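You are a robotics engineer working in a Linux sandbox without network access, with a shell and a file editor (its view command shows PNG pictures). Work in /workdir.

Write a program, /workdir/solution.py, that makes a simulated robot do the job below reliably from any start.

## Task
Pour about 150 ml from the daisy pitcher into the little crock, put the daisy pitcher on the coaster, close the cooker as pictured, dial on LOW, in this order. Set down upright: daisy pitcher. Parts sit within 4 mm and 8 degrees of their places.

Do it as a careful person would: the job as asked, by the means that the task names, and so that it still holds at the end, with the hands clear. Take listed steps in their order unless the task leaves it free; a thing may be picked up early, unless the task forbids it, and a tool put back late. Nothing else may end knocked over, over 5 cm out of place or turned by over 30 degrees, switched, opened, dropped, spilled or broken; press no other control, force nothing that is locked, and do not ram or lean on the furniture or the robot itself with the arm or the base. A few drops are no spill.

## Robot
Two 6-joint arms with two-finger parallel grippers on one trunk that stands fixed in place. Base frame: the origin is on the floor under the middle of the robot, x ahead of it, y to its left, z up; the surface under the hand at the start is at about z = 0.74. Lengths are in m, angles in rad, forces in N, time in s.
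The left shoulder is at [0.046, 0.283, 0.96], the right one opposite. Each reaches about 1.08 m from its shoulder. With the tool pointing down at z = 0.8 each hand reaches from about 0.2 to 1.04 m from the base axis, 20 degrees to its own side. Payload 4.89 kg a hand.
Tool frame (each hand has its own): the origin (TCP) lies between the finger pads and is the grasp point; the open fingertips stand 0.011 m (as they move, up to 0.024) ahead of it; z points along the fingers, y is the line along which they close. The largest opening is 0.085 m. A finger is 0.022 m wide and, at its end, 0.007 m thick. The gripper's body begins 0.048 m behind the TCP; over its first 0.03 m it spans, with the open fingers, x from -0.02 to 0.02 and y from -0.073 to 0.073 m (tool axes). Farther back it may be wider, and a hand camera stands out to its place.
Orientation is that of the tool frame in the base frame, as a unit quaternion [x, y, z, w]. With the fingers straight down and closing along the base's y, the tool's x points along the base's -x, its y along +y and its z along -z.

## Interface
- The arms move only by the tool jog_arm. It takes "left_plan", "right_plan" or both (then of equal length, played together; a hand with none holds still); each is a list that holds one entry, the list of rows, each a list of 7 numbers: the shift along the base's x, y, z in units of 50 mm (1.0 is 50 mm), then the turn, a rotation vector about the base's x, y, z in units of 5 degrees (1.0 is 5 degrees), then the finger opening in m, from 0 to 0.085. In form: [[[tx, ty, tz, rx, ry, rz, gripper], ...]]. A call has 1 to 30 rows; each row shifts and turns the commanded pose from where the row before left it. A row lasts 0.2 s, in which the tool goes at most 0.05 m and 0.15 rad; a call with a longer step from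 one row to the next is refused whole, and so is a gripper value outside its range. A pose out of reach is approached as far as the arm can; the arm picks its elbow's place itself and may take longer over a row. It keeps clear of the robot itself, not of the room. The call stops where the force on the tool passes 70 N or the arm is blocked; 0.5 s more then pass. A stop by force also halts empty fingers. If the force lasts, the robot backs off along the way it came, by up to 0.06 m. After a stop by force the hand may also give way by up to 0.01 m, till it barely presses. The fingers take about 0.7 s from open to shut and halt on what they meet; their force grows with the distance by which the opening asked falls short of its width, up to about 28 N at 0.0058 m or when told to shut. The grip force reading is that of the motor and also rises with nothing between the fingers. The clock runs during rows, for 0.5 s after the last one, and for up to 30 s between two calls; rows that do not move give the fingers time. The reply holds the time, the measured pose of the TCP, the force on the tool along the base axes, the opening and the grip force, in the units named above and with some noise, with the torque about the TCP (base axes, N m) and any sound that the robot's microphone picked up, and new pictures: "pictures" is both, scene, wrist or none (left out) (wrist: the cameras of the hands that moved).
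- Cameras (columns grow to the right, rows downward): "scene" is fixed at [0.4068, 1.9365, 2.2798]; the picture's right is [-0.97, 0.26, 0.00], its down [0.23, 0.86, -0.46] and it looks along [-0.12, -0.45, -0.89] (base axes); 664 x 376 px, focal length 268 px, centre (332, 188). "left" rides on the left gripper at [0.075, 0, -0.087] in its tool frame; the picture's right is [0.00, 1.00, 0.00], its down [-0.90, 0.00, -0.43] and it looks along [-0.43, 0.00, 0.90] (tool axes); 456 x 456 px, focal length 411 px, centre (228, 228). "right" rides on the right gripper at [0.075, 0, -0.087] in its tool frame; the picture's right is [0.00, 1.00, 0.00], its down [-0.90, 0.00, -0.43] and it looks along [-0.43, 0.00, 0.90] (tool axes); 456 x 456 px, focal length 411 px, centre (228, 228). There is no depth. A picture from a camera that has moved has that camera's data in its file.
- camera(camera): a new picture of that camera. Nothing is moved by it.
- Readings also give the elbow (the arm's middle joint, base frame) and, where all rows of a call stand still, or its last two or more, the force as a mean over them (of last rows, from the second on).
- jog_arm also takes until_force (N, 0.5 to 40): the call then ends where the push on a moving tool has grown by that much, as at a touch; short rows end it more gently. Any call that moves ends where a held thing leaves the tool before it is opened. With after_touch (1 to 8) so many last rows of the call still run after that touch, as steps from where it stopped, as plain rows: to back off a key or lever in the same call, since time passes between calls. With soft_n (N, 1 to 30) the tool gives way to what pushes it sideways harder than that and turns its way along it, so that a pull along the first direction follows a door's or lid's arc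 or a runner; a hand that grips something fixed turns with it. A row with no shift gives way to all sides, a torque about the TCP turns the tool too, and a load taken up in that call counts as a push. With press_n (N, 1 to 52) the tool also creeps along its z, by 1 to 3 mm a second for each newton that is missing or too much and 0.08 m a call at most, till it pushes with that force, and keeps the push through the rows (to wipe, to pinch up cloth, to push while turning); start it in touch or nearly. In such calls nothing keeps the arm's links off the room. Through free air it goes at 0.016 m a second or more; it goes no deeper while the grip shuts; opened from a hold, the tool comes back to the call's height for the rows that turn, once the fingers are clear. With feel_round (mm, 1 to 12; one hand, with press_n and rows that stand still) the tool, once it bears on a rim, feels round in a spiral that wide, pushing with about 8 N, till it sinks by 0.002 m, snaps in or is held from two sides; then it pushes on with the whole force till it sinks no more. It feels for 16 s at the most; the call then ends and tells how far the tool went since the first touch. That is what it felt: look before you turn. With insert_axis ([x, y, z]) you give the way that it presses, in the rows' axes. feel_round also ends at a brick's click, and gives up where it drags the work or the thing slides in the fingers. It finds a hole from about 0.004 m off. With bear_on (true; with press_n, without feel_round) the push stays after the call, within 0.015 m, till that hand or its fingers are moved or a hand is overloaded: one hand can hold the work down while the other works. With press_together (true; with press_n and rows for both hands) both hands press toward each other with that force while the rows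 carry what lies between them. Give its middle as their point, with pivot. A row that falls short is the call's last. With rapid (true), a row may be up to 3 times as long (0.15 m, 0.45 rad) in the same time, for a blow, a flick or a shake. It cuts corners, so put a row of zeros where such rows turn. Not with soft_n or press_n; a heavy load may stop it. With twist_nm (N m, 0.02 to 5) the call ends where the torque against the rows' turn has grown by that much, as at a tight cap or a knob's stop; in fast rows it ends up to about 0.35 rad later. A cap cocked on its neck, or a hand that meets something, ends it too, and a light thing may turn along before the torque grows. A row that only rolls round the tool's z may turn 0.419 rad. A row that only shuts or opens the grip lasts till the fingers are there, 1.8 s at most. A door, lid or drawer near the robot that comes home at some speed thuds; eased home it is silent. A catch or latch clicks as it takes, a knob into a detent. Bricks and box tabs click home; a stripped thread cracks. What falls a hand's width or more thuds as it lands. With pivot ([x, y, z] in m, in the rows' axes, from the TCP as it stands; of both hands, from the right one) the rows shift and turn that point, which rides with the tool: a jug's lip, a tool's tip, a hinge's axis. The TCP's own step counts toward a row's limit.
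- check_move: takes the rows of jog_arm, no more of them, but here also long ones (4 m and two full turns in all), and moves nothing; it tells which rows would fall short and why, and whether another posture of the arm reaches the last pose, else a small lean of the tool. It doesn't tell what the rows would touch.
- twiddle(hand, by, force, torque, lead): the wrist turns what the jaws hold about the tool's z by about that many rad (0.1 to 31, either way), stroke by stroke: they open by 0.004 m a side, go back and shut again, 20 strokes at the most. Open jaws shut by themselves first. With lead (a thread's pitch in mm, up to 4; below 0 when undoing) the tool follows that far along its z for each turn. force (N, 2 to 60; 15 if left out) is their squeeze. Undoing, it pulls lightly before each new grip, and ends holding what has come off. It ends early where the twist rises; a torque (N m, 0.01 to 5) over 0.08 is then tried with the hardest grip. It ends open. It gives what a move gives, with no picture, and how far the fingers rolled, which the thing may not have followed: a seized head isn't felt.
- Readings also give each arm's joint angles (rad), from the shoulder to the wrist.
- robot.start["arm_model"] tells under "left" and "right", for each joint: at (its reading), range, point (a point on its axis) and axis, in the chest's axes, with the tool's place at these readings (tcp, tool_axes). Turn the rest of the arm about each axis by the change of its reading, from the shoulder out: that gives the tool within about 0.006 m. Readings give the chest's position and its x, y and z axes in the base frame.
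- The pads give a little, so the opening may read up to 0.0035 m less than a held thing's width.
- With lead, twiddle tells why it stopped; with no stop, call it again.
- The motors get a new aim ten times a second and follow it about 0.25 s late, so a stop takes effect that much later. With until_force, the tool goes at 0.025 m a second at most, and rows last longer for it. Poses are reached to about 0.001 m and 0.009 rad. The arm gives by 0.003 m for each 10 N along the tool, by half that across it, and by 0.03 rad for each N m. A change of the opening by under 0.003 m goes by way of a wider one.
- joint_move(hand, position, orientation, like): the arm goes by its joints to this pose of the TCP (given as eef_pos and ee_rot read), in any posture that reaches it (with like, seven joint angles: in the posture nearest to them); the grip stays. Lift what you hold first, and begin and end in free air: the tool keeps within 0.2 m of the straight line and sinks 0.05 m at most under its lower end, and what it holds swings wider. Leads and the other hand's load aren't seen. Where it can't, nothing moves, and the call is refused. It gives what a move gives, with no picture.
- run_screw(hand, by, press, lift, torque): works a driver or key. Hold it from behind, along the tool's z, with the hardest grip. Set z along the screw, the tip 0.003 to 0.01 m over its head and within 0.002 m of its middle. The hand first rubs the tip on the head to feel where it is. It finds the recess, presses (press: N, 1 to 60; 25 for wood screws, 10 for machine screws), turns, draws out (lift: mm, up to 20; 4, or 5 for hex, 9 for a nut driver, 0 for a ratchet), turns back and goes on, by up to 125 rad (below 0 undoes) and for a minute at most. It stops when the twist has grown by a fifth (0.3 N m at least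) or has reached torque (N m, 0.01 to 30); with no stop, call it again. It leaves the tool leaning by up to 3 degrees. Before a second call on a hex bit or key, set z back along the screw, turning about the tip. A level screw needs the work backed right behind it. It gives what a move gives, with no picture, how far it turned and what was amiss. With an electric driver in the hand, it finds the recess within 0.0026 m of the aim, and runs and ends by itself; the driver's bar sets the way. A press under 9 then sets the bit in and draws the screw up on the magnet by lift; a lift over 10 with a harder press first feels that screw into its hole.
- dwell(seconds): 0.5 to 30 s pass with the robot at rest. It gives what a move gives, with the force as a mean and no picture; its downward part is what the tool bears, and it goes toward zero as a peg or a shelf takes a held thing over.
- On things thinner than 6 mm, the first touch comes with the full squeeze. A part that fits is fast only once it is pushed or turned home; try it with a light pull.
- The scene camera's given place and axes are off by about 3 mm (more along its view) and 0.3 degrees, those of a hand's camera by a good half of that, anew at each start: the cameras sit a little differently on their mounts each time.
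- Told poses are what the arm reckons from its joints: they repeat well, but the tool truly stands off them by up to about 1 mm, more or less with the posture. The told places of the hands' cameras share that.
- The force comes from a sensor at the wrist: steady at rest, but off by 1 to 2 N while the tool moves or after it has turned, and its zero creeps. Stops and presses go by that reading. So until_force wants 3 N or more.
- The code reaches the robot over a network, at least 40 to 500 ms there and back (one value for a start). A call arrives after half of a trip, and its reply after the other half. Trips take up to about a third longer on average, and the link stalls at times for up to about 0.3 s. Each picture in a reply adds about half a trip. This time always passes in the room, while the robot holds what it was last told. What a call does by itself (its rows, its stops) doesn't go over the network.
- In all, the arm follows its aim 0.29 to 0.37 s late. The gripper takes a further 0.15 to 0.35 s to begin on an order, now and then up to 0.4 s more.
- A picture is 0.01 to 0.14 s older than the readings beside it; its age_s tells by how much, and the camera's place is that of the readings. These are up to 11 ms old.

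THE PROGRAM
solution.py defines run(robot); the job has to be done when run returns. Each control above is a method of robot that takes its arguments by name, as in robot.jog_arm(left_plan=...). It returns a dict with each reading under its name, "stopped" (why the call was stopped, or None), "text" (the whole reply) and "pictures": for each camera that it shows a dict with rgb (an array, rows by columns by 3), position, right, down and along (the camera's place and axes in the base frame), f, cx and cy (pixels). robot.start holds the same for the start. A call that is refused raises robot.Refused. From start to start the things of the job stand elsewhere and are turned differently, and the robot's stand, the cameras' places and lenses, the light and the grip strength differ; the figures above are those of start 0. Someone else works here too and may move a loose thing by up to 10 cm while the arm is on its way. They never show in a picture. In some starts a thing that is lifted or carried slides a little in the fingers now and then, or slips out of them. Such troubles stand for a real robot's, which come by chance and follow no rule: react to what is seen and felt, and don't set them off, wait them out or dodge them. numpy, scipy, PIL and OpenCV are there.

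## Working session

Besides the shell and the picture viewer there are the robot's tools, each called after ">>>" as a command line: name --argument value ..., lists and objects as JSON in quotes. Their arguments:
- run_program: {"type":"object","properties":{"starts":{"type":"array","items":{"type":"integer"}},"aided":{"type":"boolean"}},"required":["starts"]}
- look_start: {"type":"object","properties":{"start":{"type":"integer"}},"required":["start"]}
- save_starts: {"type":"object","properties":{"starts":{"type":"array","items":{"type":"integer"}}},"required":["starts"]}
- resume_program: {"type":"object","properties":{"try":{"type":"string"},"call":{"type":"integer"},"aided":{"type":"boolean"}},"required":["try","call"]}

Start 0 reads:
clock: 0.0
left_eef_pos: [0.5068, 0.2384, 1.2174]
left_ee_rot: [0.002, 1.0, 0.0, -0.001]
left_force: [0.0, 0.0, 0.0]
left_torque: [0.0, 0.0, 0.0]
left_grip_width: 0.0853
left_finger_force: 0.1
left_joint angles: [0.105, -0.051, 0.0, 1.428, 1.377, 1.571, 0.101]
left_elbow: [0.038, 0.4149, 1.384]
right_eef_pos: [0.4564, -0.1295, 1.1894]
right_ee_rot: [0.001, 1.0, 0.0, 0.0]
right_force: [0.0, 0.0, 0.0]
right_torque: [0.0, 0.0, 0.0]
right_grip_width: 0.0853
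right_finger_force: 0.2
right_joint angles: [0.356, -0.038, 0.0, 1.491, 1.452, 1.571, 0.358]
right_elbow: [0.0421, -0.419, 1.3851]
chest position: [-0.0001, -0.0001, 0.96]
chest axes: [[1.0, -0.0002, 0.0], [0.0002, 1.0, 0.0], [0.0, 0.0, 1.0]]
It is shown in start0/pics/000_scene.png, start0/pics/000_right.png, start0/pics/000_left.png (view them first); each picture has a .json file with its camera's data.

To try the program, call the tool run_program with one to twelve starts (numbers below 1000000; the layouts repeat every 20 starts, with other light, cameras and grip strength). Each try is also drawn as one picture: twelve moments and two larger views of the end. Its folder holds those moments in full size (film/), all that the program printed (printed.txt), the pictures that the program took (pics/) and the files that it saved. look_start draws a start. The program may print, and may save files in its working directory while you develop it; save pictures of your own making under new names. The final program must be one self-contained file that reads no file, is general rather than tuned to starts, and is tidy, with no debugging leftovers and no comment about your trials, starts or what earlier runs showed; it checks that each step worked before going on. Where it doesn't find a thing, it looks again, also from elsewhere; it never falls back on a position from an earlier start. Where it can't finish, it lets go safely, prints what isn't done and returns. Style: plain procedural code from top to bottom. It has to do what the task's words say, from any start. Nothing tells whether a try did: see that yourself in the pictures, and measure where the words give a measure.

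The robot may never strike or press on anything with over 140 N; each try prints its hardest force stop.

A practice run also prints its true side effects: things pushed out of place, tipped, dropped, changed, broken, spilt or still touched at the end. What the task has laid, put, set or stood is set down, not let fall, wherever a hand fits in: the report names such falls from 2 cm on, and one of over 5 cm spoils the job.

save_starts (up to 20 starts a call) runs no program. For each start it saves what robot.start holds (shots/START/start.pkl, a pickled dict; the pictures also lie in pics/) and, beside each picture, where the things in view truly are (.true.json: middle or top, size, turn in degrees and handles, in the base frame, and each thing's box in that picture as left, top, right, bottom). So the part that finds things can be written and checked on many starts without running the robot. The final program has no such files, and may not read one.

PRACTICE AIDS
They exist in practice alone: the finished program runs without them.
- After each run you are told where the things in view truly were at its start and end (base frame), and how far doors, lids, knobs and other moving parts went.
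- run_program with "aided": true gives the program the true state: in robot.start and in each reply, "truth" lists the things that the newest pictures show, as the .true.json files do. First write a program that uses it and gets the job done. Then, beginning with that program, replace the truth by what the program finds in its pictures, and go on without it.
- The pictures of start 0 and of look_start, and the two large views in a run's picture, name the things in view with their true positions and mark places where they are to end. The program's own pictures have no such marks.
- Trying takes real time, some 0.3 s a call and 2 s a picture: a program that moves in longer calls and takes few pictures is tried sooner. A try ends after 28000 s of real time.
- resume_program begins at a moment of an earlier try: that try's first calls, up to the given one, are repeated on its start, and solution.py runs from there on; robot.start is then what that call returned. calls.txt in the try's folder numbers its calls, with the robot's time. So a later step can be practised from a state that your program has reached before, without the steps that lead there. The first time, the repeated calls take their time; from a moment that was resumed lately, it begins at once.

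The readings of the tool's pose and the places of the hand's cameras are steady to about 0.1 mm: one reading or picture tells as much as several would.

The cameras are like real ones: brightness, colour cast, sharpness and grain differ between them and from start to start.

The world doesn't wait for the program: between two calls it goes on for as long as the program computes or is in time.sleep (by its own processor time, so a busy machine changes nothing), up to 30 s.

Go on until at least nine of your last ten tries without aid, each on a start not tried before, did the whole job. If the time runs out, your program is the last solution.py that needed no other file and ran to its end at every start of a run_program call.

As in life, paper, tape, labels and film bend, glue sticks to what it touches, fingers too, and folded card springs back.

```bash
cd /workdir; ls -laR . | head -50; cat start0/pics/*.json; nproc; python3 -c "import cv2,scipy,numpy;print(cv2.__version__,scipy.__version__,numpy.__version__)"
```

```text
.:
total 16
drwxr-xr-x  4 agent agent 4096 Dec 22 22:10 .
drwxr-xr-x 22 root  root  4096 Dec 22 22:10 ..
drwxr-xr-x  2 agent agent 4096 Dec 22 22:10 pics
drwxr-xr-x  3 agent agent 4096 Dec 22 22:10 start0

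./pics:
total 8
drwxr-xr-x 2 agent agent 4096 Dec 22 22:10 .
drwxr-xr-x 4 agent agent 4096 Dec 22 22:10 ..

./start0:
total 12
drwxr-xr-x 3 agent agent 4096 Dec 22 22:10 .
drwxr-xr-x 4 agent agent 4096 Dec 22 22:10 ..
drwxr-xr-x 2 agent agent 4096 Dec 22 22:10 pics

./start0/pics:
total 1116
drwxr-xr-x 2 agent agent   4096 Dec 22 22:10 .
drwxr-xr-x 3 agent agent   4096 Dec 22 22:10 ..
-rw-r--r-- 1 agent agent    195 Jan  1  1970 000_left.json
-rw-r--r-- 1 agent agent 360263 Jan  1  1970 000_left.png
-rw-r--r-- 1 agent agent    197 Jan  1  1970 000_right.json
-rw-r--r-- 1 agent agent 348637 Jan  1  1970 000_right.png
-rw-r--r-- 1 agent agent    198 Jan  1  1970 000_scene.json
-rw-r--r-- 1 agent agent 406234 Jan  1  1970 000_scene.png
{"position": [0.4307, 0.239, 1.3045], "right": [0.0047, 1.0, 0.0001], "down": [0.9031, -0.0043, 0.4294], "along": [0.4294, -0.0019, -0.9031], "f": 411.3, "cx": 228.0, "cy": 228.0, "age_s": 0.033}{"position": [0.3805, -0.1288, 1.2767], "right": [0.0033, 1.0, 0.0008], "down": [0.9023, -0.0034, 0.4313], "along": [0.4313, -0.0007, -0.9023], "f": 411.3, "cx": 228.0, "cy": 228.0, "age_s": 0.013}{"position": [0.4068, 1.9365, 2.2798], "right": [-0.9654, 0.2606, 0.0], "down": [0.2309, 0.8553, -0.4638], "along": [-0.1209, -0.4478, -0.8859], "f": 267.5, "cx": 332.0, "cy": 188.0, "age_s": 0.102}2
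4.12.0 1.16.1 2.3.5
```

View /workdir/start0/pics/000_scene.png

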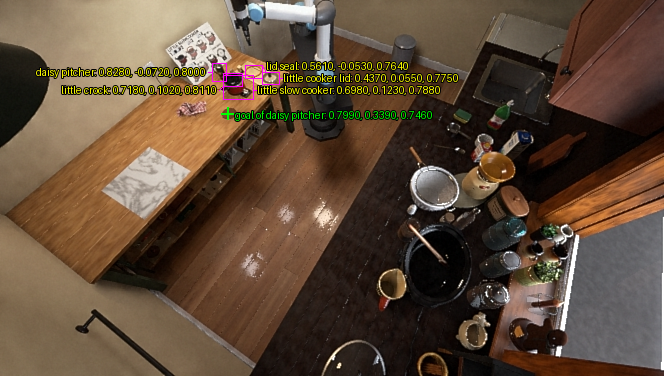

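View /workdir/start0/pics/000_right.png

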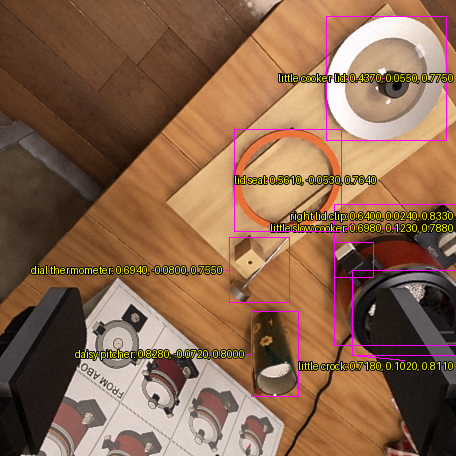

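View /workdir/start0/pics/000_left.png

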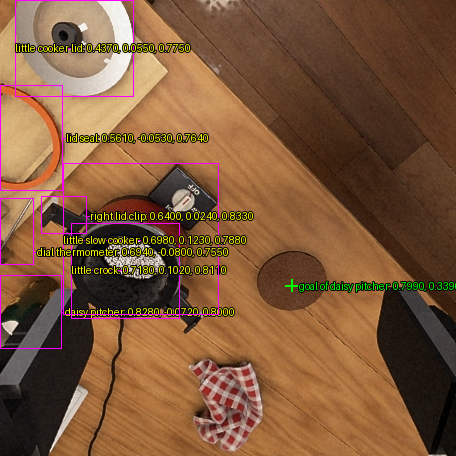

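>>> save_starts --starts '[0,1,2,3,4,5,6,7,8,9,10,11,12,13,14,15,16,17,18,19]'

```text
shots/0: start.pkl, pics/000_scene.true.json, pics/000_right.true.json, pics/000_left.true.json
shots/1: start.pkl, pics/000_scene.true.json, pics/000_right.true.json, pics/000_left.true.json
shots/2: start.pkl, pics/000_scene.true.json, pics/000_right.true.json, pics/000_left.true.json
shots/3: start.pkl, pics/000_scene.true.json, pics/000_right.true.json, pics/000_left.true.json
shots/4: start.pkl, pics/000_scene.true.json, pics/000_right.true.json, pics/000_left.true.json
shots/5: start.pkl, pics/000_scene.true.json, pics/000_right.true.json, pics/000_left.true.json
shots/6: start.pkl, pics/000_scene.true.json, pics/000_right.true.json, pics/000_left.true.json
shots/7: start.pkl, pics/000_scene.true.json, pics/000_right.true.json, pics/000_left.true.json
shots/8: start.pkl, pics/000_scene.true.json, pics/000_right.true.json, pics/000_left.true.json
shots/9: start.pkl, pics/000_scene.true.json, pics/000_right.true.json, pics/000_left.true.json
shots/10: start.pkl, pics/000_scene.true.json, pics/000_right.true.json, pics/000_left.true.json
shots/11: start.pkl, pics/000_scene.true.json, pics/000_right.true.json, pics/000_left.true.json
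shots/12: start.pkl, pics/000_scene.true.json, pics/000_right.true.json, pics/000_left.true.json
shots/13: start.pkl, pics/000_scene.true.json, pics/000_right.true.json, pics/000_left.true.json
shots/14: start.pkl, pics/000_scene.true.json, pics/000_right.true.json, pics/000_left.true.json
shots/15: start.pkl, pics/000_scene.true.json, pics/000_right.true.json, pics/000_left.true.json
shots/16: start.pkl, pics/000_scene.true.json, pics/000_right.true.json, pics/000_left.true.json
shots/17: start.pkl, pics/000_scene.true.json, pics/000_right.true.json, pics/000_left.true.json
shots/18: start.pkl, pics/000_scene.true.json, pics/000_right.true.json, pics/000_left.true.json
shots/19: start.pkl, pics/000_scene.true.json, pics/000_right.true.json, pics/000_left.true.json
```

```bash
cd /workdir; ls -R shots/0; cat shots/0/pics/*.true.json; python3 -c "
import pickle
d=pickle.load(open('shots/0/start.pkl','rb'))
for k,v in d.items():
    if k!='pictures': print(k,v)
"
```

```text
shots/0:
pics
start.pkl

shots/0/pics:
000_left.json
000_left.png
000_left.true.json
000_right.json
000_right.png
000_right.true.json
000_scene.json
000_scene.png
000_scene.true.json
{"time_s": 0.0, "things": [{"name": "daisy pitcher", "centre": [0.828, -0.072, 0.8], "size": [0.092, 0.058, 0.12], "yaw": 155.0, "tilt": 0, "foot_top_z": [0.74, 0.86], "box": [0, 275, 61, 348]}, {"name": "little crock", "centre": [0.718, 0.102, 0.811], "size": [0.14, 0.138, 0.082], "yaw": -135.0, "tilt": 0, "foot_top_z": [0.77, 0.852], "box": [71, 223, 179, 318]}, {"name": "coaster", "top": [0.799, 0.339, 0.746], "size": [0.08, 0.08], "yaw": 45.0}, {"name": "little slow cooker", "centre": [0.698, 0.123, 0.788], "size": [0.182, 0.205, 0.096], "yaw": -135.0, "tilt": 0, "foot_top_z": [0.74, 0.836], "box": [63, 163, 218, 314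]}, {"name": "lid seal", "centre": [0.561, -0.053, 0.764], "size": [0.138, 0.138, 0.008], "yaw": -138.0, "tilt": 0, "foot_top_z": [0.76, 0.768], "box": [0, 85, 62, 190]}, {"name": "little cooker lid", "centre": [0.437, 0.055, 0.775], "size": [0.138, 0.136, 0.05], "yaw": -134.0, "tilt": 0, "foot_top_z": [0.75, 0.8], "box": [15, 0, 133, 96]}, {"name": "dial thermometer", "centre": [0.694, -0.08, 0.755], "size": [0.034, 0.034, 0.117], "yaw": 52.0, "tilt": 87, "foot_top_z": [0.735, 0.775], "box": [0, 198, 33, 264]}, {"name": "right lid clip", "centre": [0.64, 0.024, 0.833], "handles": [[0.63, 0.014, 0.827]], "moves": "turns", "axis": [0.71, -0.71, 0.0], "pivot": [0.659, 0.044, 0.822], "now": 70.0, "shut_open": [0.0, 70.0], "box": [41, 196, 86, 233]}]}{"time_s": 0.0, "things": [{"name": "daisy pitcher", "centre": [0.828, -0.072, 0.8], "size": [0.092, 0.058, 0.12], "yaw": 155.0, "tilt": 0, "foot_top_z": [0.74, 0.86], "box": [251, 311, 298, 396]}, {"name": "little crock", "centre": [0.718, 0.102, 0.811], "size": [0.14, 0.138, 0.082], "yaw": -135.0, "tilt": 0, "foot_top_z": [0.77, 0.852], "box": [352, 270, 456, 355]}, {"name": "coaster", "top": [0.799, 0.339, 0.746], "size": [0.08, 0.08], "yaw": 45.0}, {"name": "little slow cooker", "centre": [0.698, 0.123, 0.788], "size": [0.182, 0.205, 0.096], "yaw": -135.0, "tilt": 0, "foot_top_z": [0.74, 0.836], "box": [334, 204, 456, 345]}, {"name": "lid seal", "centre": [0.561, -0.053, 0.764], "size": [0.138, 0.138, 0.008], "yaw": -138.0, "tilt": 0, "foot_top_z": [0.76, 0.768], "box": [234, 129, 341, 231]}, {"name": "little cooker lid", "centre": [0.437, 0.055, 0.775], "size": [0.138, 0.136, 0.05], "yaw": -134.0, "tilt": 0, "foot_top_z": [0.75, 0.8], "box": [326, 16, 446, 140]}, {"name": "dial thermometer", "centre": [0.694, -0.08, 0.755],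 "size": [0.034, 0.034, 0.117], "yaw": 52.0, "tilt": 87, "foot_top_z": [0.735, 0.775], "box": [229, 237, 289, 302]}, {"name": "right lid clip", "centre": [0.64, 0.024, 0.833], "handles": [[0.63, 0.014, 0.827]], "moves": "turns", "axis": [0.71, -0.71, 0.0], "pivot": [0.659, 0.044, 0.822], "now": 70.0, "shut_open": [0.0, 70.0], "box": [334, 242, 373, 277]}]}{"time_s": 0.0, "things": [{"name": "daisy pitcher", "centre": [0.828, -0.072, 0.8], "size": [0.092, 0.058, 0.12], "yaw": 155.0, "tilt": 0, "foot_top_z": [0.74, 0.86], "box": [212, 63, 226, 81]}, {"name": "little crock", "centre": [0.718, 0.102, 0.811], "size": [0.14, 0.138, 0.082], "yaw": -135.0, "tilt": 0, "foot_top_z": [0.77, 0.852], "box": [223, 73, 242, 86]}, {"name": "coaster", "top": [0.799, 0.339, 0.746], "size": [0.08, 0.08], "yaw": 45.0}, {"name": "little slow cooker", "centre": [0.698, 0.123, 0.788], "size": [0.182, 0.205, 0.096], "yaw": -135.0, "tilt": 0, "foot_top_z": [0.74, 0.836], "box": [223, 75, 253, 99]}, {"name": "lid seal", "centre": [0.561, -0.053, 0.764], "size": [0.138, 0.138, 0.008], "yaw": -138.0, "tilt": 0, "foot_top_z": [0.76, 0.768], "box": [245, 65, 262, 78]}, {"name": "little cooker lid", "centre": [0.437, 0.055, 0.775], "size": [0.138, 0.136, 0.05], "yaw": -134.0, "tilt": 0, "foot_top_z": [0.75, 0.8], "box": [262, 72, 279, 84]}, {"name": "dial thermometer", "centre": [0.694, -0.08, 0.755], "size": [0.034, 0.034, 0.117], "yaw": 52.0, "tilt": 87, "foot_top_z": [0.735, 0.775]}, {"name": "right lid clip", "centre": [0.64, 0.024, 0.833], "handles": [[0.63, 0.014, 0.827]], "moves": "turns", "axis": [0.71, -0.71, 0.0], "pivot": [0.659, 0.044, 0.822], "now": 70.0, "shut_open": [0.0, 70.0]}]}stopped None
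text clock: 0.0
left_eef_pos: [0.5068, 0.2384, 1.2174]
left_ee_rot: [0.002, 1.0, 0.0, -0.001]
left_force: [0.0, 0.0, 0.0]
left_torque: [0.0, 0.0, 0.0]
left_grip_width: 0.0853
left_finger_force: 0.1
left_joint angles: [0.105, -0.051, 0.0, 1.428, 1.377, 1.571, 0.101]
left_elbow: [0.038, 0.4149, 1.384]
right_eef_pos: [0.4564, -0.1295, 1.1894]
right_ee_rot: [0.001, 1.0, 0.0, 0.0]
right_force: [0.0, 0.0, 0.0]
right_torque: [0.0, 0.0, 0.0]
right_grip_width: 0.0853
right_finger_force: 0.2
right_joint angles: [0.356, -0.038, 0.0, 1.491, 1.452, 1.571, 0.358]
right_elbow: [0.0421, -0.419, 1.3851]
chest position: [-0.0001, -0.0001, 0.96]
chest axes: [[1.0, -0.0002, 0.0], [0.0002, 1.0, 0.0], [0.0, 0.0, 1.0]]
clock 0.0
left_eef_pos [0.5068, 0.2384, 1.2174]
left_ee_rot [0.002, 1.0, 0.0, -0.001]
left_force [0.0, 0.0, 0.0]
left_torque [0.0, 0.0, 0.0]
left_grip_width 0.0853
left_finger_force 0.1
left_joint angles [0.105, -0.051, 0.0, 1.428, 1.377, 1.571, 0.101]
left_elbow [0.038, 0.4149, 1.384]
right_eef_pos [0.4564, -0.1295, 1.1894]
right_ee_rot [0.001, 1.0, 0.0, 0.0]
right_force [0.0, 0.0, 0.0]
right_torque [0.0, 0.0, 0.0]
right_grip_width 0.0853
right_finger_force 0.2
right_joint angles [0.356, -0.038, 0.0, 1.491, 1.452, 1.571, 0.358]
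right_elbow [0.0421, -0.419, 1.3851]
chest position [-0.0001, -0.0001, 0.96]
chest axes [[1.0, -0.0002, 0.0], [0.0002, 1.0, 0.0], [0.0, 0.0, 1.0]]
arm_model {'left': {'at': [0.10437, -0.05027, 0.0, 1.4282, 1.37654, 1.57045, 0.1021], 'range': [[-2.96706, 2.96706], [-1.65806, 1.95477], [0.0, 0.0], [0.03491, 2.86234], [-1.15192, 4.76475], [-2.96706, 2.96706], [-3.05433, 3.05433]], 'point': [[0.06, 0.42, 0.0], [0.0456, 0.2828, 0.0], [0.0456, 0.2828, 0.0], [0.038, 0.4153, 0.4245], [0.4206, 0.3752, 0.4996], [0.4074, 0.2488, 0.4996], [0.5067, 0.2384, 0.3995]], 'axis': [[0.0, 0.0, -1.0], [0.1043, 0.9945, 0.0], [0.0, 0.0, 0.0], [0.1043, 0.9945, 0.0], [-0.1043, -0.9945, 0.0], [0.9945, -0.1043, -0.0013], [0.0013, 0.0002, 1.0]], 'slides': [False, False, False, False, False, False, False], 'tcp': [0.5065, 0.2384, 0.2574], 'tool_axes': [[-1.0, 0.0024, 0.0013], [0.0024, 1.0, -0.0002], [-0.0013, -0.0002, -1.0]]}, 'right': {'at': [0.35622, -0.0391, 0.0, 1.49086, 1.45264, 1.57045, 0.35709], 'range': [[-2.96706, 2.96706], [-1.65806, 1.95477], [0.0, 0.0], [0.03491, 2.86234], [-1.15192, 4.76475], [-2.96706, 2.96706], [-3.05433, 3.05433]], 'point': [[0.06, -0.42, 0.0], [0.0119, -0.2907, 0.0], [0.0119, -0.2907, 0.0], [0.042, -0.4192, 0.4247], [0.4068, -0.2835, 0.4712], [0.3625, -0.1644, 0.4712], [0.4563, -0.1295, 0.3712]], 'axis': [[0.0, 0.0, 1.0], [-0.3488, 0.9372, 0.0], [0.0, 0.0, 0.0], [-0.3488, 0.9372, 0.0], [0.3488, -0.9372, 0.0], [-0.9372, -0.3488, -0.0007], [0.0005, 0.0005, -1.0]], 'slides': [False, False, False, False, False, False, False], 'tcp': [0.4564, -0.1294, 0.2292], 'tool_axes': [[-1.0, 0.0009, -0.0005], [0.0009, 1.0, 0.0005], [0.0005, 0.0005, -1.0]]}}
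```

```bash
cd /workdir; mkdir -p dev view; cat > dev/montage.py <<'E'
import sys,cv2,numpy as np
def montage(files,out,cols=4,scale=1.0,labels=None):
    ims=[cv2.imread(f) if isinstance(f,str) else f for f in files]
    h=max(i.shape[0] for i in ims);w=max(i.shape[1] for i in ims)
    rows=(len(ims)+cols-1)//cols
    M=np.zeros((rows*h,cols*w,3),np.uint8)
    for k,i in enumerate(ims):
        i=i.copy()
        lab=labels[k] if labels else (files[k][-28:] if isinstance(files[k],str) else str(k))
        cv2.putText(i,lab,(3,14),0,0.45,(0,0,0),3);cv2.putText(i,lab,(3,14),0,0.45,(0,255,255),1)
        M[k//cols*h:k//cols*h+i.shape[0],k%cols*w:k%cols*w+i.shape[1]]=i
    if scale!=1: M=cv2.resize(M,None,fx=scale,fy=scale,interpolation=cv2.INTER_CUBIC if scale>1 else cv2.INTER_AREA)
    cv2.imwrite(out,M)
if __name__=='__main__':
    montage(sys.argv[4:],sys.argv[1],int(sys.argv[2]),float(sys.argv[3]))
E
python3 - <<'E'
import json,pickle
for s in range(20):
    T={}
    for c in('scene','left','right'):
        for t in json.load(open(f'shots/{s}/pics/000_{c}.true.json'))['things']: T[t['name']]=t
    d=pickle.load(open(f'shots/{s}/start.pkl','rb'))
    print('==',s,d['left_eef_pos'],d['right_eef_pos'],d['chest position'],[(c,round(p['f']),p['rgb'].shape[:2]) for c,p in d['pictures'].items()])
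    for n,t in T.items():
        print('  ',n[:18],t.get('centre',t.get('top')),t.get('size') if s<4 or 'pitcher' in n else '',t.get('yaw'),t.get('now',''),t.get('foot_top_z') if s<4 else '')
E
python3 dev/montage.py view/a.png 4 0.85 $(for s in 1 2 3 4 5 6; do echo shots/$s/pics/000_right.png shots/$s/pics/000_left.png; done)
```

```text
== 0 [0.5068, 0.2384, 1.2174] [0.4564, -0.1295, 1.1894] [-0.0001, -0.0001, 0.96] [('scene', 268, (376, 664)), ('right', 411, (456, 456)), ('left', 411, (456, 456))]
   daisy pitcher [0.828, -0.072, 0.8] [0.092, 0.058, 0.12] 155.0  [0.74, 0.86]
   little crock [0.718, 0.102, 0.811] [0.14, 0.138, 0.082] -135.0  [0.77, 0.852]
   coaster [0.799, 0.339, 0.746] [0.08, 0.08] 45.0  None
   little slow cooker [0.698, 0.123, 0.788] [0.182, 0.205, 0.096] -135.0  [0.74, 0.836]
   lid seal [0.561, -0.053, 0.764] [0.138, 0.138, 0.008] -138.0  [0.76, 0.768]
   little cooker lid [0.437, 0.055, 0.775] [0.138, 0.136, 0.05] -134.0  [0.75, 0.8]
   dial thermometer [0.694, -0.08, 0.755] [0.034, 0.034, 0.117] 52.0  [0.735, 0.775]
   right lid clip [0.64, 0.024, 0.833] None None 70.0 None
== 1 [0.5426, 0.1421, 1.1319] [0.4831, -0.2841, 1.2252] [-0.0001, -0.0001, 0.9601] [('scene', 367, (376, 664)), ('right', 411, (456, 456)), ('left', 411, (456, 456))]
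   daisy pitcher [0.836, -0.079, 0.8] [0.092, 0.058, 0.12] -128.0  [0.74, 0.86]
   little crock [0.647, -0.11, 0.811] [0.14, 0.138, 0.082] -135.0  [0.77, 0.852]
   coaster [0.728, 0.127, 0.743] [0.112, 0.112, 0.006] -135.0  [0.74, 0.746]
   little slow cooker [0.627, -0.09, 0.788] [0.182, 0.205, 0.096] -135.0  [0.74, 0.836]
   lid seal [0.462, -0.316, 0.764] [0.138, 0.138, 0.008] -135.0  [0.76, 0.768]
   little cooker lid [0.352, -0.18, 0.775] [0.138, 0.136, 0.05] -145.0  [0.75, 0.8]
   dial thermometer [0.554, -0.424, 0.755] [0.034, 0.034, 0.117] -123.0  [0.723, 0.788]
   left lid clip [0.725, -0.032, 0.833] None None 70.0 None
   little cooker dial [0.575, -0.038, 0.777] None None 0.0 None
   right lid clip [0.569, -0.188, 0.833] None None 70.0 None
== 2 [0.4884, 0.5918, 1.1496] [0.4695, 0.0657, 1.1317] [0.0, 0.0001, 0.9599] [('scene', 344, (376, 664)), ('right', 411, (456, 456)), ('left', 411, (456, 456))]
   daisy pitcher [0.609, 0.324, 0.8] [0.092, 0.058, 0.12] 95.0  [0.74, 0.86]
   little crock [0.485, 0.38, 0.811] [0.14, 0.138, 0.082] -90.0  [0.77, 0.852]
   coaster [0.439, 0.637, 0.743] [0.112, 0.112, 0.006] -136.0  [0.74, 0.746]
   little slow cooker [0.457, 0.38, 0.788] [0.182, 0.205, 0.096] -90.0  [0.74, 0.836]
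   lid seal [0.5, 0.129, 0.764] [0.138, 0.138, 0.008] -100.0  [0.76, 0.768]
   little cooker lid [0.323, 0.129, 0.775] [0.138, 0.136, 0.05] -95.0  [0.75, 0.8]
   dial thermometer [0.66, 0.183, 0.751] [0.034, 0.034, 0.117] -147.0  [0.722, 0.78]
   left lid clip [0.485, 0.49, 0.833] None None 70.0 None
   right lid clip [0.485, 0.27, 0.833] None None 70.0 None
   drying board [0.465, 0.134, 0.767] [0.17, 0.36, 0.055] -100.0  [0.74, 0.795]
   napkin [0.645, 0.721, 0.761] None None  None
   little cooker dial [0.383, 0.38, 0.777] None None 0.0 None
== 3 [0.525, 0.2847, 1.2059] [0.5772, -0.159, 1.1399] [-0.0, 0.0002, 0.96] [('scene', 342, (376, 664)), ('right', 411, (456, 456)), ('left', 411, (456, 456))]
   daisy pitcher [0.835, 0.177, 0.8] [0.092, 0.058, 0.12] -137.0  [0.74, 0.86]
   little crock [0.682, 0.067, 0.811] [0.14, 0.138, 0.082] -135.0  [0.77, 0.852]
   coaster [0.764, 0.304, 0.746] [0.08, 0.08] 45.0  None
   little slow cooker [0.662, 0.087, 0.788] [0.182, 0.205, 0.096] -135.0  [0.74, 0.836]
   lid seal [0.518, -0.126, 0.764] [0.138, 0.138, 0.008] -135.0  [0.76, 0.768]
   little cooker lid [0.38, -0.036, 0.775] [0.138, 0.136, 0.05] -53.0  [0.75, 0.8]
   dial thermometer [0.679, -0.149, 0.75] [0.034, 0.034, 0.117] 19.0  [0.722, 0.778]
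   right lid clip [0.604, -0.011, 0.833] None None 70.0 None
   drying board [0.493, -0.101, 0.767] [0.17, 0.36, 0.055] -135.0  [0.74, 0.795]
   slow cooker leafle [0.865, -0.283, 0.873] [0.42, 0.193, 0.265] -145.0  [0.74, 1.005]
== 4 [0.5699, 0.1777, 1.1535] [0.5338, -0.2963, 1.1952] [-0.0, 0.0, 0.96] [('scene', 358, (376, 664)), ('right', 411, (456, 456)), ('left', 411, (456, 456))]
   daisy pitcher [0.802, 0.125, 0.8] [0.092, 0.058, 0.12] -137.0  
   little crock [0.647, -0.039, 0.811]  -135.0  
   coaster [0.728, 0.198, 0.743]  -135.0  
   little slow cooker [0.627, -0.019, 0.788]  -135.0  
   lid seal [0.471, -0.232, 0.764]  -134.0  
   little cooker lid [0.36, -0.118, 0.775]  133.0  
   dial thermometer [0.455, 0.026, 0.75]  -74.0  
   left lid clip [0.725, 0.039, 0.833]  None 70.0 
   little cooker dial [0.575, 0.033, 0.777]  None 0.0 
   right lid clip [0.569, -0.117, 0.833]  None 70.0 
== 5 [0.5942, 0.245, 1.1333] [0.4967, -0.26, 1.1715] [-0.0001, -0.0, 0.9603] [('scene', 386, (376, 664)), ('right', 411, (456, 456)), ('left', 411, (456, 456))]
   daisy pitcher [0.81, 0.103, 0.8] [0.092, 0.058, 0.12] 64.0  
   little crock [0.682, -0.004, 0.811]  -135.0  
   coaster [0.764, 0.233, 0.743]  -135.0  
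   little slow cooker [0.662, 0.016, 0.788]  -135.0  
   lid seal [0.527, -0.192, 0.764]  -133.0  
   little cooker lid [0.428, -0.021, 0.774]  156.0  
   dial thermometer [0.755, -0.172, 0.75]  171.0  
   left lid clip [0.76, 0.074, 0.833]  None 70.0 
   right lid clip [0.604, -0.082, 0.833]  None 70.0 
   little cooker dial [0.61, 0.068, 0.777]  None 0.0 
   drying board [0.501, -0.168, 0.767]  -133.0  
== 6 [0.5712, 0.2569, 1.1545] [0.5199, -0.2092, 1.1726] [-0.0002, 0.0, 0.9601] [('scene', 366, (376, 664)), ('right', 411, (456, 456)), ('left', 411, (456, 456))]
   daisy pitcher [0.895, 0.171, 0.8] [0.092, 0.058, 0.12] 154.0  
   little crock [0.753, 0.067, 0.811]  -135.0  
   coaster [0.834, 0.304, 0.746]  45.0  
   little slow cooker [0.733, 0.087, 0.788]  -135.0  
   lid seal [0.615, -0.108, 0.764]  -138.0  
   little cooker lid [0.471, 0.006, 0.775]  135.0  
   dial thermometer [0.658, -0.208, 0.76]  148.0  
   little cooker dial [0.681, 0.139, 0.777]  None 0.0 
   right lid clip [0.675, -0.011, 0.833]  None 70.0 
   left lid clip [0.831, 0.145, 0.833]  None 70.0 
== 7 [0.505, 0.3889, 1.1425] [0.4645, -0.0955, 1.1814] [-0.0001, 0.0002, 0.9598] [('scene', 300, (376, 664)), ('right', 411, (456, 456)), ('left', 411, (456, 456))]
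   daisy pitcher [0.846, 0.256, 0.8] [0.092, 0.058, 0.12] -150.0  
   little crock [0.682, 0.138, 0.811]  -135.0  
   coaster [0.764, 0.375, 0.746]  45.0  
   little slow cooker [0.662, 0.158, 0.788]  -135.0  
   lid seal [0.497, -0.058, 0.764]  -136.0  
   little cooker lid [0.368, 0.066, 0.775]  129.0  
   dial thermometer [0.714, -0.027, 0.75]  1.0  
   right lid clip [0.604, 0.06, 0.833]  None 70.0 
   little cooker dial [0.61, 0.21, 0.777]  None 0.0 
   left lid clip [0.76, 0.216, 0.833]  None 70.0 
   drying board [0.473, -0.033, 0.767]  -136.0  
== 8 [0.5063, 0.2407, 1.1359] [0.4628, -0.1041, 1.1944] [-0.0, 0.0001, 0.9599] [('scene', 359, (376, 664)), ('right', 411, (456, 456)), ('left', 411, (456, 456))]
   daisy pitcher [0.82, 0.155, 0.8] [0.092, 0.058, 0.12] -153.0  
   little crock [0.647, 0.032, 0.811]  -135.0  
   coaster [0.728, 0.269, 0.746]  45.0  
   little slow cooker [0.627, 0.052, 0.788]  -135.0  
   lid seal [0.491, -0.155, 0.764]  -133.0  
   little cooker lid [0.316, -0.064, 0.774]  -38.0  
   dial thermometer [0.44, 0.07, 0.755]  144.0  
   right lid clip [0.569, -0.046, 0.833]  None 70.0 
   little cooker dial [0.575, 0.104, 0.777]  None 0.0 
   left lid clip [0.725, 0.11, 0.833]  None 70.0 
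   drying board [0.465, -0.131, 0.767]  -133.0  
== 9 [0.5106, 0.2305, 1.1388] [0.5396, -0.153, 1.1252] [0.0, -0.0002, 0.9601] [('scene', 291, (376, 664)), ('right', 411, (456, 456)), ('left', 411, (456, 456))]
   daisy pitcher [0.867, 0.181, 0.8] [0.092, 0.058, 0.12] -121.0  
   little crock [0.718, 0.032, 0.811]  -135.0  
   coaster [0.799, 0.269, 0.746]  45.0  
   little slow cooker [0.698, 0.052, 0.788]  -135.0  
   lid seal [0.552, -0.125, 0.764]  -133.0  
   little cooker lid [0.447, 0.019, 0.775]  -67.0  
   dial thermometer [0.803, -0.161, 0.75]  -32.0  
   right lid clip [0.64, -0.046, 0.833]  None 70.0 
   drying board [0.527, -0.101, 0.767]  -133.0  
   little cooker dial [0.646, 0.104, 0.777]  None 0.0 
   left lid clip [0.796, 0.11, 0.833]  None 70.0 
== 10 [0.533, 0.1736, 1.1489] [0.4868, -0.2778, 1.2064] [0.0001, 0.0, 0.9598] [('scene', 341, (376, 664)), ('right', 411, (456, 456)), ('left', 411, (456, 456))]
   daisy pitcher [0.937, 0.099, 0.8] [0.092, 0.058, 0.12] -144.0  
   little crock [0.788, -0.039, 0.811]  -135.0  
   coaster [0.87, 0.198, 0.746]  45.0  
   little slow cooker [0.768, -0.019, 0.788]  -135.0  
   lid seal [0.591, -0.218, 0.764]  -136.0  
   little cooker lid [0.439, -0.12, 0.775]  -77.0  
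   dial thermometer [0.818, -0.207, 0.75]  18.0  
   little cooker dial [0.716, 0.033, 0.777]  None 0.0 
== 11 [0.4519, 0.1437, 1.1976] [0.5784, -0.1824, 1.1423] [0.0003, 0.0, 0.9601] [('scene', 286, (376, 664)), ('right', 411, (456, 456)), ('left', 411, (456, 456))]
   daisy pitcher [0.852, 0.132, 0.8] [0.092, 0.058, 0.12] -125.0  
   little crock [0.682, -0.004, 0.811]  -135.0  
   coaster [0.764, 0.233, 0.746]  45.0  
   little slow cooker [0.662, 0.016, 0.788]  -135.0  
   lid seal [0.51, -0.179, 0.764]  -135.0  
   little cooker lid [0.393, -0.036, 0.775]  -29.0  
   dial thermometer [0.703, -0.2, 0.75]  161.0  
   right lid clip [0.604, -0.082, 0.833]  None 70.0 
   drying board [0.485, -0.154, 0.767]  -135.0  
   left lid clip [0.76, 0.074, 0.833]  None 70.0 
   little cooker dial [0.61, 0.068, 0.777]  None 0.0 
   slow cooker leafle [0.874, -0.309, 0.873]  -135.0  
== 12 [0.5928, 0.2248, 1.1246] [0.5035, -0.2455, 1.1876] [-0.0001, 0.0001, 0.9601] [('scene', 302, (376, 664)), ('right', 411, (456, 456)), ('left', 411, (456, 456))]
   daisy pitcher [0.833, -0.148, 0.8] [0.092, 0.058, 0.12] -9.0  
   little crock [0.788, 0.032, 0.811]  -135.0  
   coaster [0.945, 0.227, 0.746]  33.0  
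   little slow cooker [0.768, 0.052, 0.788]  -135.0  
   lid seal [0.601, -0.158, 0.764]  -138.0  
   little cooker lid [0.46, -0.055, 0.775]  -46.0  
   dial thermometer [0.759, -0.232, 0.75]  118.0  
   little cooker dial [0.716, 0.104, 0.777]  None 0.0 
   right lid clip [0.71, -0.046, 0.833]  None 70.0 
   left lid clip [0.866, 0.11, 0.833]  None 70.0 
== 13 [0.5418, 0.1413, 1.1526] [0.572, -0.4219, 1.1289] [-0.0001, -0.0, 0.9601] [('scene', 394, (376, 664)), ('right', 411, (456, 456)), ('left', 411, (456, 456))]
   daisy pitcher [0.813, 0.038, 0.8] [0.092, 0.058, 0.12] -159.0  
   little crock [0.647, -0.11, 0.811]  -135.0  
   coaster [0.728, 0.127, 0.746]  45.0  
   little slow cooker [0.627, -0.089, 0.788]  -135.0  
   lid seal [0.501, -0.32, 0.764]  -129.0  
   little cooker lid [0.377, -0.193, 0.775]  -148.0  
   dial thermometer [0.676, -0.249, 0.75]  104.0  
   slow cooker leafle [0.793, -0.44, 0.873]  -131.0  
   right lid clip [0.569, -0.188, 0.833]  None 70.0 
   left lid clip [0.725, -0.032, 0.833]  None 70.0 
   drying board [0.473, -0.298, 0.767]  -129.0  
   little cooker dial [0.575, -0.037, 0.777]  None 0.0 
== 14 [0.4943, 0.2652, 1.1375] [0.4531, -0.1406, 1.2176] [-0.0001, -0.0001, 0.9598] [('scene', 367, (376, 664)), ('right', 411, (456, 456)), ('left', 411, (456, 456))]
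   daisy pitcher [0.847, 0.227, 0.8] [0.092, 0.058, 0.12] -120.0  
   little crock [0.647, 0.032, 0.811]  -135.0  
   coaster [0.728, 0.269, 0.746]  45.0  
   little slow cooker [0.627, 0.052, 0.788]  -135.0  
   lid seal [0.464, -0.136, 0.764]  -130.0  
   little cooker lid [0.356, 0.027, 0.774]  -49.0  
   dial thermometer [0.674, -0.122, 0.75]  51.0  
   little cooker dial [0.575, 0.104, 0.777]  None 0.0 
   left lid clip [0.725, 0.11, 0.833]  None 70.0 
   right lid clip [0.569, -0.046, 0.833]  None 70.0 
== 15 [0.5718, 0.2391, 1.1731] [0.5596, -0.2469, 1.1735] [-0.0001, 0.0, 0.96] [('scene', 289, (376, 664)), ('right', 411, (456, 456)), ('left', 411, (456, 456))]
   daisy pitcher [1.007, 0.039, 0.8] [0.092, 0.058, 0.12] -129.0  
   little crock [0.824, -0.004, 0.811]  -135.0  
   coaster [0.905, 0.233, 0.746]  45.0  
   little slow cooker [0.804, 0.016, 0.788]  -135.0  
   lid seal [0.637, -0.179, 0.764]  -130.0  
   little cooker lid [0.528, -0.086, 0.775]  -130.0  
   dial thermometer [0.794, -0.233, 0.755]  120.0  
   right lid clip [0.746, -0.082, 0.833]  None 70.0 
   drying board [0.61, -0.156, 0.767]  -130.0  
== 16 [0.4699, 0.3056, 1.2014] [0.537, -0.1604, 1.1819] [0.0001, -0.0002, 0.96] [('scene', 259, (376, 664)), ('right', 411, (456, 456)), ('left', 411, (456, 456))]
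   daisy pitcher [0.856, 0.175, 0.8] [0.092, 0.058, 0.12] -116.0  
   little crock [0.682, 0.067, 0.811]  -135.0  
   coaster [0.764, 0.304, 0.746]  45.0  
   little slow cooker [0.662, 0.087, 0.788]  -135.0  
   lid seal [0.481, -0.11, 0.764]  -135.0  
   little cooker lid [0.38, -0.009, 0.775]  -135.0  
   dial thermometer [0.769, -0.127, 0.75]  -36.0  
   right lid clip [0.604, -0.011, 0.833]  None 70.0 
   drying board [0.456, -0.085, 0.767]  -135.0  
== 17 [0.5046, 0.2439, 1.2165] [0.5901, -0.3318, 1.1864] [0.0001, 0.0001, 0.9598] [('scene', 343, (376, 664)), ('right', 411, (456, 456)), ('left', 411, (456, 456))]
   daisy pitcher [0.636, 0.191, 0.8] [0.092, 0.058, 0.12] -111.0  
   little crock [0.535, 0.03, 0.811]  -90.0  
   coaster [0.425, 0.255, 0.746]  90.0  
   little slow cooker [0.506, 0.03, 0.788]  -90.0  
   lid seal [0.523, -0.25, 0.764]  -90.0  
   little cooker lid [0.34, -0.236, 0.775]  47.0  
   dial thermometer [0.558, -0.051, 0.75]  87.0  
   left lid clip [0.535, 0.141, 0.833]  None 70.0 
== 18 [0.5187, 0.2135, 1.1782] [0.5074, -0.2381, 1.2069] [0.0, -0.0, 0.9601] [('scene', 386, (376, 664)), ('right', 411, (456, 456)), ('left', 411, (456, 456))]
   daisy pitcher [0.851, 0.133, 0.8] [0.092, 0.058, 0.12] -160.0  
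   little crock [0.682, -0.004, 0.811]  -135.0  
   coaster [0.764, 0.233, 0.746]  45.0  
   little slow cooker [0.662, 0.016, 0.788]  -135.0  
   lid seal [0.511, -0.189, 0.764]  -146.0  
   little cooker lid [0.402, -0.035, 0.775]  110.0  
   dial thermometer [0.571, -0.319, 0.755]  -75.0  
   right lid clip [0.604, -0.082, 0.833]  None 70.0 
   little cooker dial [0.61, 0.068, 0.777]  None 0.0 
   left lid clip [0.76, 0.074, 0.833]  None 70.0 
== 19 [0.52, 0.2089, 1.1408] [0.4463, -0.1605, 1.2175] [-0.0001, 0.0, 0.96] [('scene', 348, (376, 664)), ('right', 411, (456, 456)), ('left', 411, (456, 456))]
   daisy pitcher [0.837, 0.224, 0.8] [0.092, 0.058, 0.12] -131.0  
   little crock [0.647, 0.032, 0.811]  -135.0  
   coaster [0.728, 0.269, 0.746]  45.0  
   little slow cooker [0.627, 0.052, 0.788]  -135.0  
   lid seal [0.475, -0.143, 0.764]  -138.0  
   little cooker lid [0.361, -0.022, 0.775]  -126.0  
   dial thermometer [0.716, -0.178, 0.75]  149.0  
   little cooker dial [0.575, 0.104, 0.777]  None 0.0 
   left lid clip [0.725, 0.11, 0.833]  None 70.0 
   right lid clip [0.569, -0.046, 0.833]  None 70.0 
```

View /workdir/view/a.png

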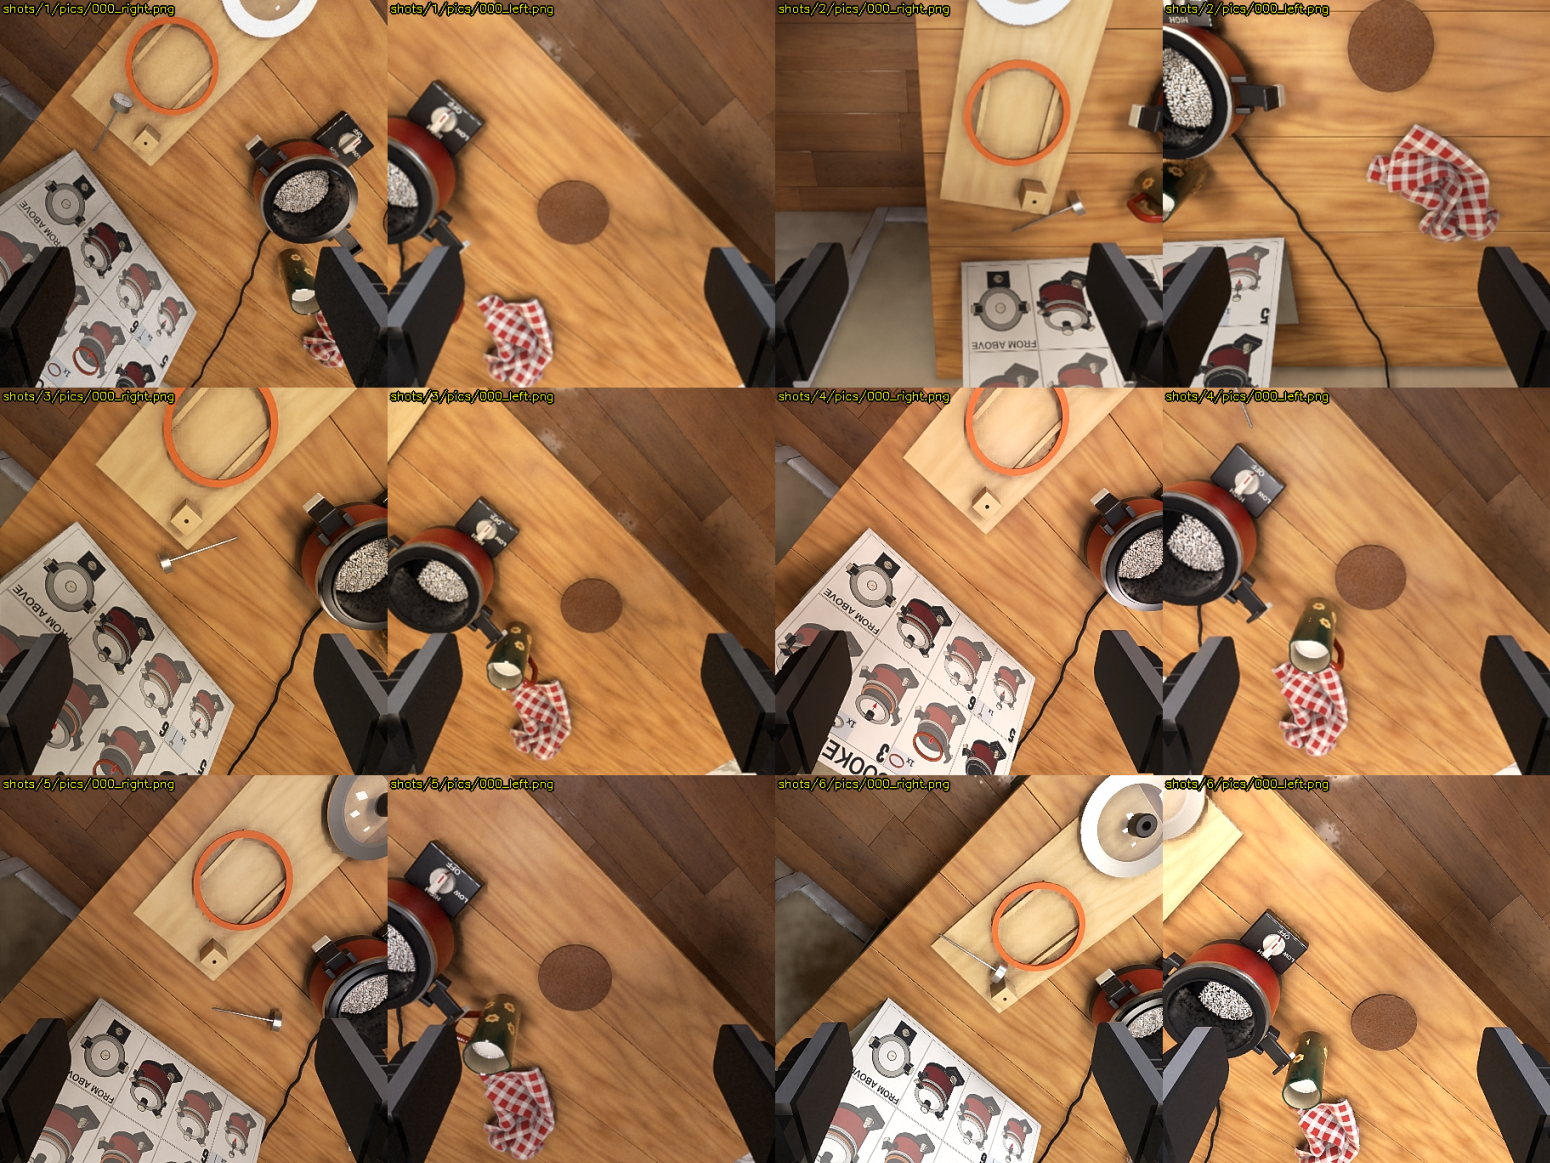

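```bash
cd /workdir; python3 dev/montage.py view/a.png 6 0.6 $(for s in 7 8 9 10 11 12 13 14 15 16 17 18 19 0; do echo shots/$s/pics/000_right.png shots/$s/pics/000_left.png; done); python3 dev/montage.py view/b.png 4 0.6 $(for s in $(seq 0 19); do echo shots/$s/pics/000_scene.png; done)
python3 - <<'E'
import json
seen=set()
for s in range(20):
    for c in('scene','left','right'):
        for t in json.load(open(f'shots/{s}/pics/000_{c}.true.json'))['things']:
            if t['name'] not in seen: seen.add(t['name']); print(s,t)
            if 'thermo' in t['name'] and c=='scene': print(s,t)
E
```

```text
0 {'name': 'daisy pitcher', 'centre': [0.828, -0.072, 0.8], 'size': [0.092, 0.058, 0.12], 'yaw': 155.0, 'tilt': 0, 'foot_top_z': [0.74, 0.86], 'box': [212, 63, 226, 81]}
0 {'name': 'little crock', 'centre': [0.718, 0.102, 0.811], 'size': [0.14, 0.138, 0.082], 'yaw': -135.0, 'tilt': 0, 'foot_top_z': [0.77, 0.852], 'box': [223, 73, 242, 86]}
0 {'name': 'coaster', 'top': [0.799, 0.339, 0.746], 'size': [0.08, 0.08], 'yaw': 45.0}
0 {'name': 'little slow cooker', 'centre': [0.698, 0.123, 0.788], 'size': [0.182, 0.205, 0.096], 'yaw': -135.0, 'tilt': 0, 'foot_top_z': [0.74, 0.836], 'box': [223, 75, 253, 99]}
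0 {'name': 'lid seal', 'centre': [0.561, -0.053, 0.764], 'size': [0.138, 0.138, 0.008], 'yaw': -138.0, 'tilt': 0, 'foot_top_z': [0.76, 0.768], 'box': [245, 65, 262, 78]}
0 {'name': 'little cooker lid', 'centre': [0.437, 0.055, 0.775], 'size': [0.138, 0.136, 0.05], 'yaw': -134.0, 'tilt': 0, 'foot_top_z': [0.75, 0.8], 'box': [262, 72, 279, 84]}
0 {'name': 'dial thermometer', 'centre': [0.694, -0.08, 0.755], 'size': [0.034, 0.034, 0.117], 'yaw': 52.0, 'tilt': 87, 'foot_top_z': [0.735, 0.775]}
0 {'name': 'dial thermometer', 'centre': [0.694, -0.08, 0.755], 'size': [0.034, 0.034, 0.117], 'yaw': 52.0, 'tilt': 87, 'foot_top_z': [0.735, 0.775]}
0 {'name': 'right lid clip', 'centre': [0.64, 0.024, 0.833], 'handles': [[0.63, 0.014, 0.827]], 'moves': 'turns', 'axis': [0.71, -0.71, 0.0], 'pivot': [0.659, 0.044, 0.822], 'now': 70.0, 'shut_open': [0.0, 70.0]}
1 {'name': 'dial thermometer', 'centre': [0.554, -0.424, 0.755], 'size': [0.034, 0.034, 0.117], 'yaw': -123.0, 'tilt': 76, 'foot_top_z': [0.723, 0.788]}
1 {'name': 'left lid clip', 'centre': [0.725, -0.032, 0.833], 'handles': [[0.735, -0.022, 0.827]], 'moves': 'turns', 'axis': [-0.71, 0.71, 0.0], 'pivot': [0.706, -0.051, 0.822], 'now': 70.0, 'shut_open': [0.0, 70.0], 'box': [137, 100, 147, 108]}
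1 {'name': 'little cooker dial', 'centre': [0.575, -0.038, 0.777], 'handles': [[0.575, -0.038, 0.782]], 'moves': 'turns', 'axis': [0.0, 0.0, -1.0], 'pivot': [0.575, -0.038, 0.768], 'now': 0.0, 'shut_open': [0.0, 180.0]}
2 {'name': 'dial thermometer', 'centre': [0.66, 0.183, 0.751], 'size': [0.034, 0.034, 0.117], 'yaw': -147.0, 'tilt': 83, 'foot_top_z': [0.722, 0.78], 'box': [114, 172, 122, 184]}
2 {'name': 'drying board', 'centre': [0.465, 0.134, 0.767], 'size': [0.17, 0.36, 0.055], 'yaw': -100.0, 'tilt': 0, 'foot_top_z': [0.74, 0.795], 'box': [117, 158, 185, 179]}
2 {'name': 'napkin', 'centre': [0.645, 0.721, 0.761], 'corners': [[0.537, 0.675, 0.751], [0.616, 0.606, 0.754], [0.728, 0.797, 0.744], [0.684, 0.823, 0.741]], 'top_z': 0.8, 'own_corners': [[0.672, 0.797, 0.741], [0.722, 0.716, 0.741], [0.629, 0.609, 0.741], [0.56, 0.673, 0.741]], 'lies_open': 0.27, 'box': [63, 234, 114, 275]}
3 {'name': 'dial thermometer', 'centre': [0.679, -0.149, 0.75], 'size': [0.034, 0.034, 0.117], 'yaw': 19.0, 'tilt': 82, 'foot_top_z': [0.722, 0.778], 'box': [116, 157, 128, 164]}
3 {'name': 'slow cooker leaflet', 'centre': [0.865, -0.283, 0.873], 'size': [0.42, 0.193, 0.265], 'yaw': -145.0, 'tilt': 0, 'foot_top_z': [0.74, 1.005], 'box': [22, 112, 119, 198]}
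4 {'name': 'dial thermometer', 'centre': [0.455, 0.026, 0.75], 'size': [0.034, 0.034, 0.117], 'yaw': -74.0, 'tilt': 82, 'foot_top_z': [0.722, 0.778], 'box': [192, 89, 210, 103]}
5 {'name': 'dial thermometer', 'centre': [0.755, -0.172, 0.75], 'size': [0.034, 0.034, 0.117], 'yaw': 171.0, 'tilt': 82, 'foot_top_z': [0.725, 0.775]}
6 {'name': 'dial thermometer', 'centre': [0.658, -0.208, 0.76], 'size': [0.034, 0.034, 0.117], 'yaw': 148.0, 'tilt': 81, 'foot_top_z': [0.734, 0.785]}
7 {'name': 'dial thermometer', 'centre': [0.714, -0.027, 0.75], 'size': [0.034, 0.034, 0.117], 'yaw': 1.0, 'tilt': 82, 'foot_top_z': [0.725, 0.775]}
8 {'name': 'dial thermometer', 'centre': [0.44, 0.07, 0.755], 'size': [0.034, 0.034, 0.117], 'yaw': 144.0, 'tilt': 87, 'foot_top_z': [0.735, 0.775], 'box': [191, 94, 202, 108]}
9 {'name': 'dial thermometer', 'centre': [0.803, -0.161, 0.75], 'size': [0.034, 0.034, 0.117], 'yaw': -32.0, 'tilt': 82, 'foot_top_z': [0.725, 0.775]}
10 {'name': 'dial thermometer', 'centre': [0.818, -0.207, 0.75], 'size': [0.034, 0.034, 0.117], 'yaw': 18.0, 'tilt': 82, 'foot_top_z': [0.725, 0.775], 'box': [109, 215, 122, 221]}
11 {'name': 'dial thermometer', 'centre': [0.703, -0.2, 0.75], 'size': [0.034, 0.034, 0.117], 'yaw': 161.0, 'tilt': 82, 'foot_top_z': [0.722, 0.778]}
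12 {'name': 'dial thermometer', 'centre': [0.759, -0.232, 0.75], 'size': [0.034, 0.034, 0.117], 'yaw': 118.0, 'tilt': 82, 'foot_top_z': [0.725, 0.775]}
13 {'name': 'dial thermometer', 'centre': [0.676, -0.249, 0.75], 'size': [0.034, 0.034, 0.117], 'yaw': 104.0, 'tilt': 82, 'foot_top_z': [0.725, 0.775]}
14 {'name': 'dial thermometer', 'centre': [0.674, -0.122, 0.75], 'size': [0.034, 0.034, 0.117], 'yaw': 51.0, 'tilt': 82, 'foot_top_z': [0.722, 0.778], 'box': [521, 205, 540, 217]}
15 {'name': 'dial thermometer', 'centre': [0.794, -0.233, 0.755], 'size': [0.034, 0.034, 0.117], 'yaw': 120.0, 'tilt': 87, 'foot_top_z': [0.735, 0.775]}
16 {'name': 'dial thermometer', 'centre': [0.769, -0.127, 0.75], 'size': [0.034, 0.034, 0.117], 'yaw': -36.0, 'tilt': 82, 'foot_top_z': [0.725, 0.775]}
17 {'name': 'dial thermometer', 'centre': [0.558, -0.051, 0.75], 'size': [0.034, 0.034, 0.117], 'yaw': 87.0, 'tilt': 82, 'foot_top_z': [0.721, 0.779]}
18 {'name': 'dial thermometer', 'centre': [0.571, -0.319, 0.755], 'size': [0.034, 0.034, 0.117], 'yaw': -75.0, 'tilt': 76, 'foot_top_z': [0.722, 0.788]}
19 {'name': 'dial thermometer', 'centre': [0.716, -0.178, 0.75], 'size': [0.034, 0.034, 0.117], 'yaw': 149.0, 'tilt': 82, 'foot_top_z': [0.725, 0.775], 'box': [113, 192, 121, 206]}
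```

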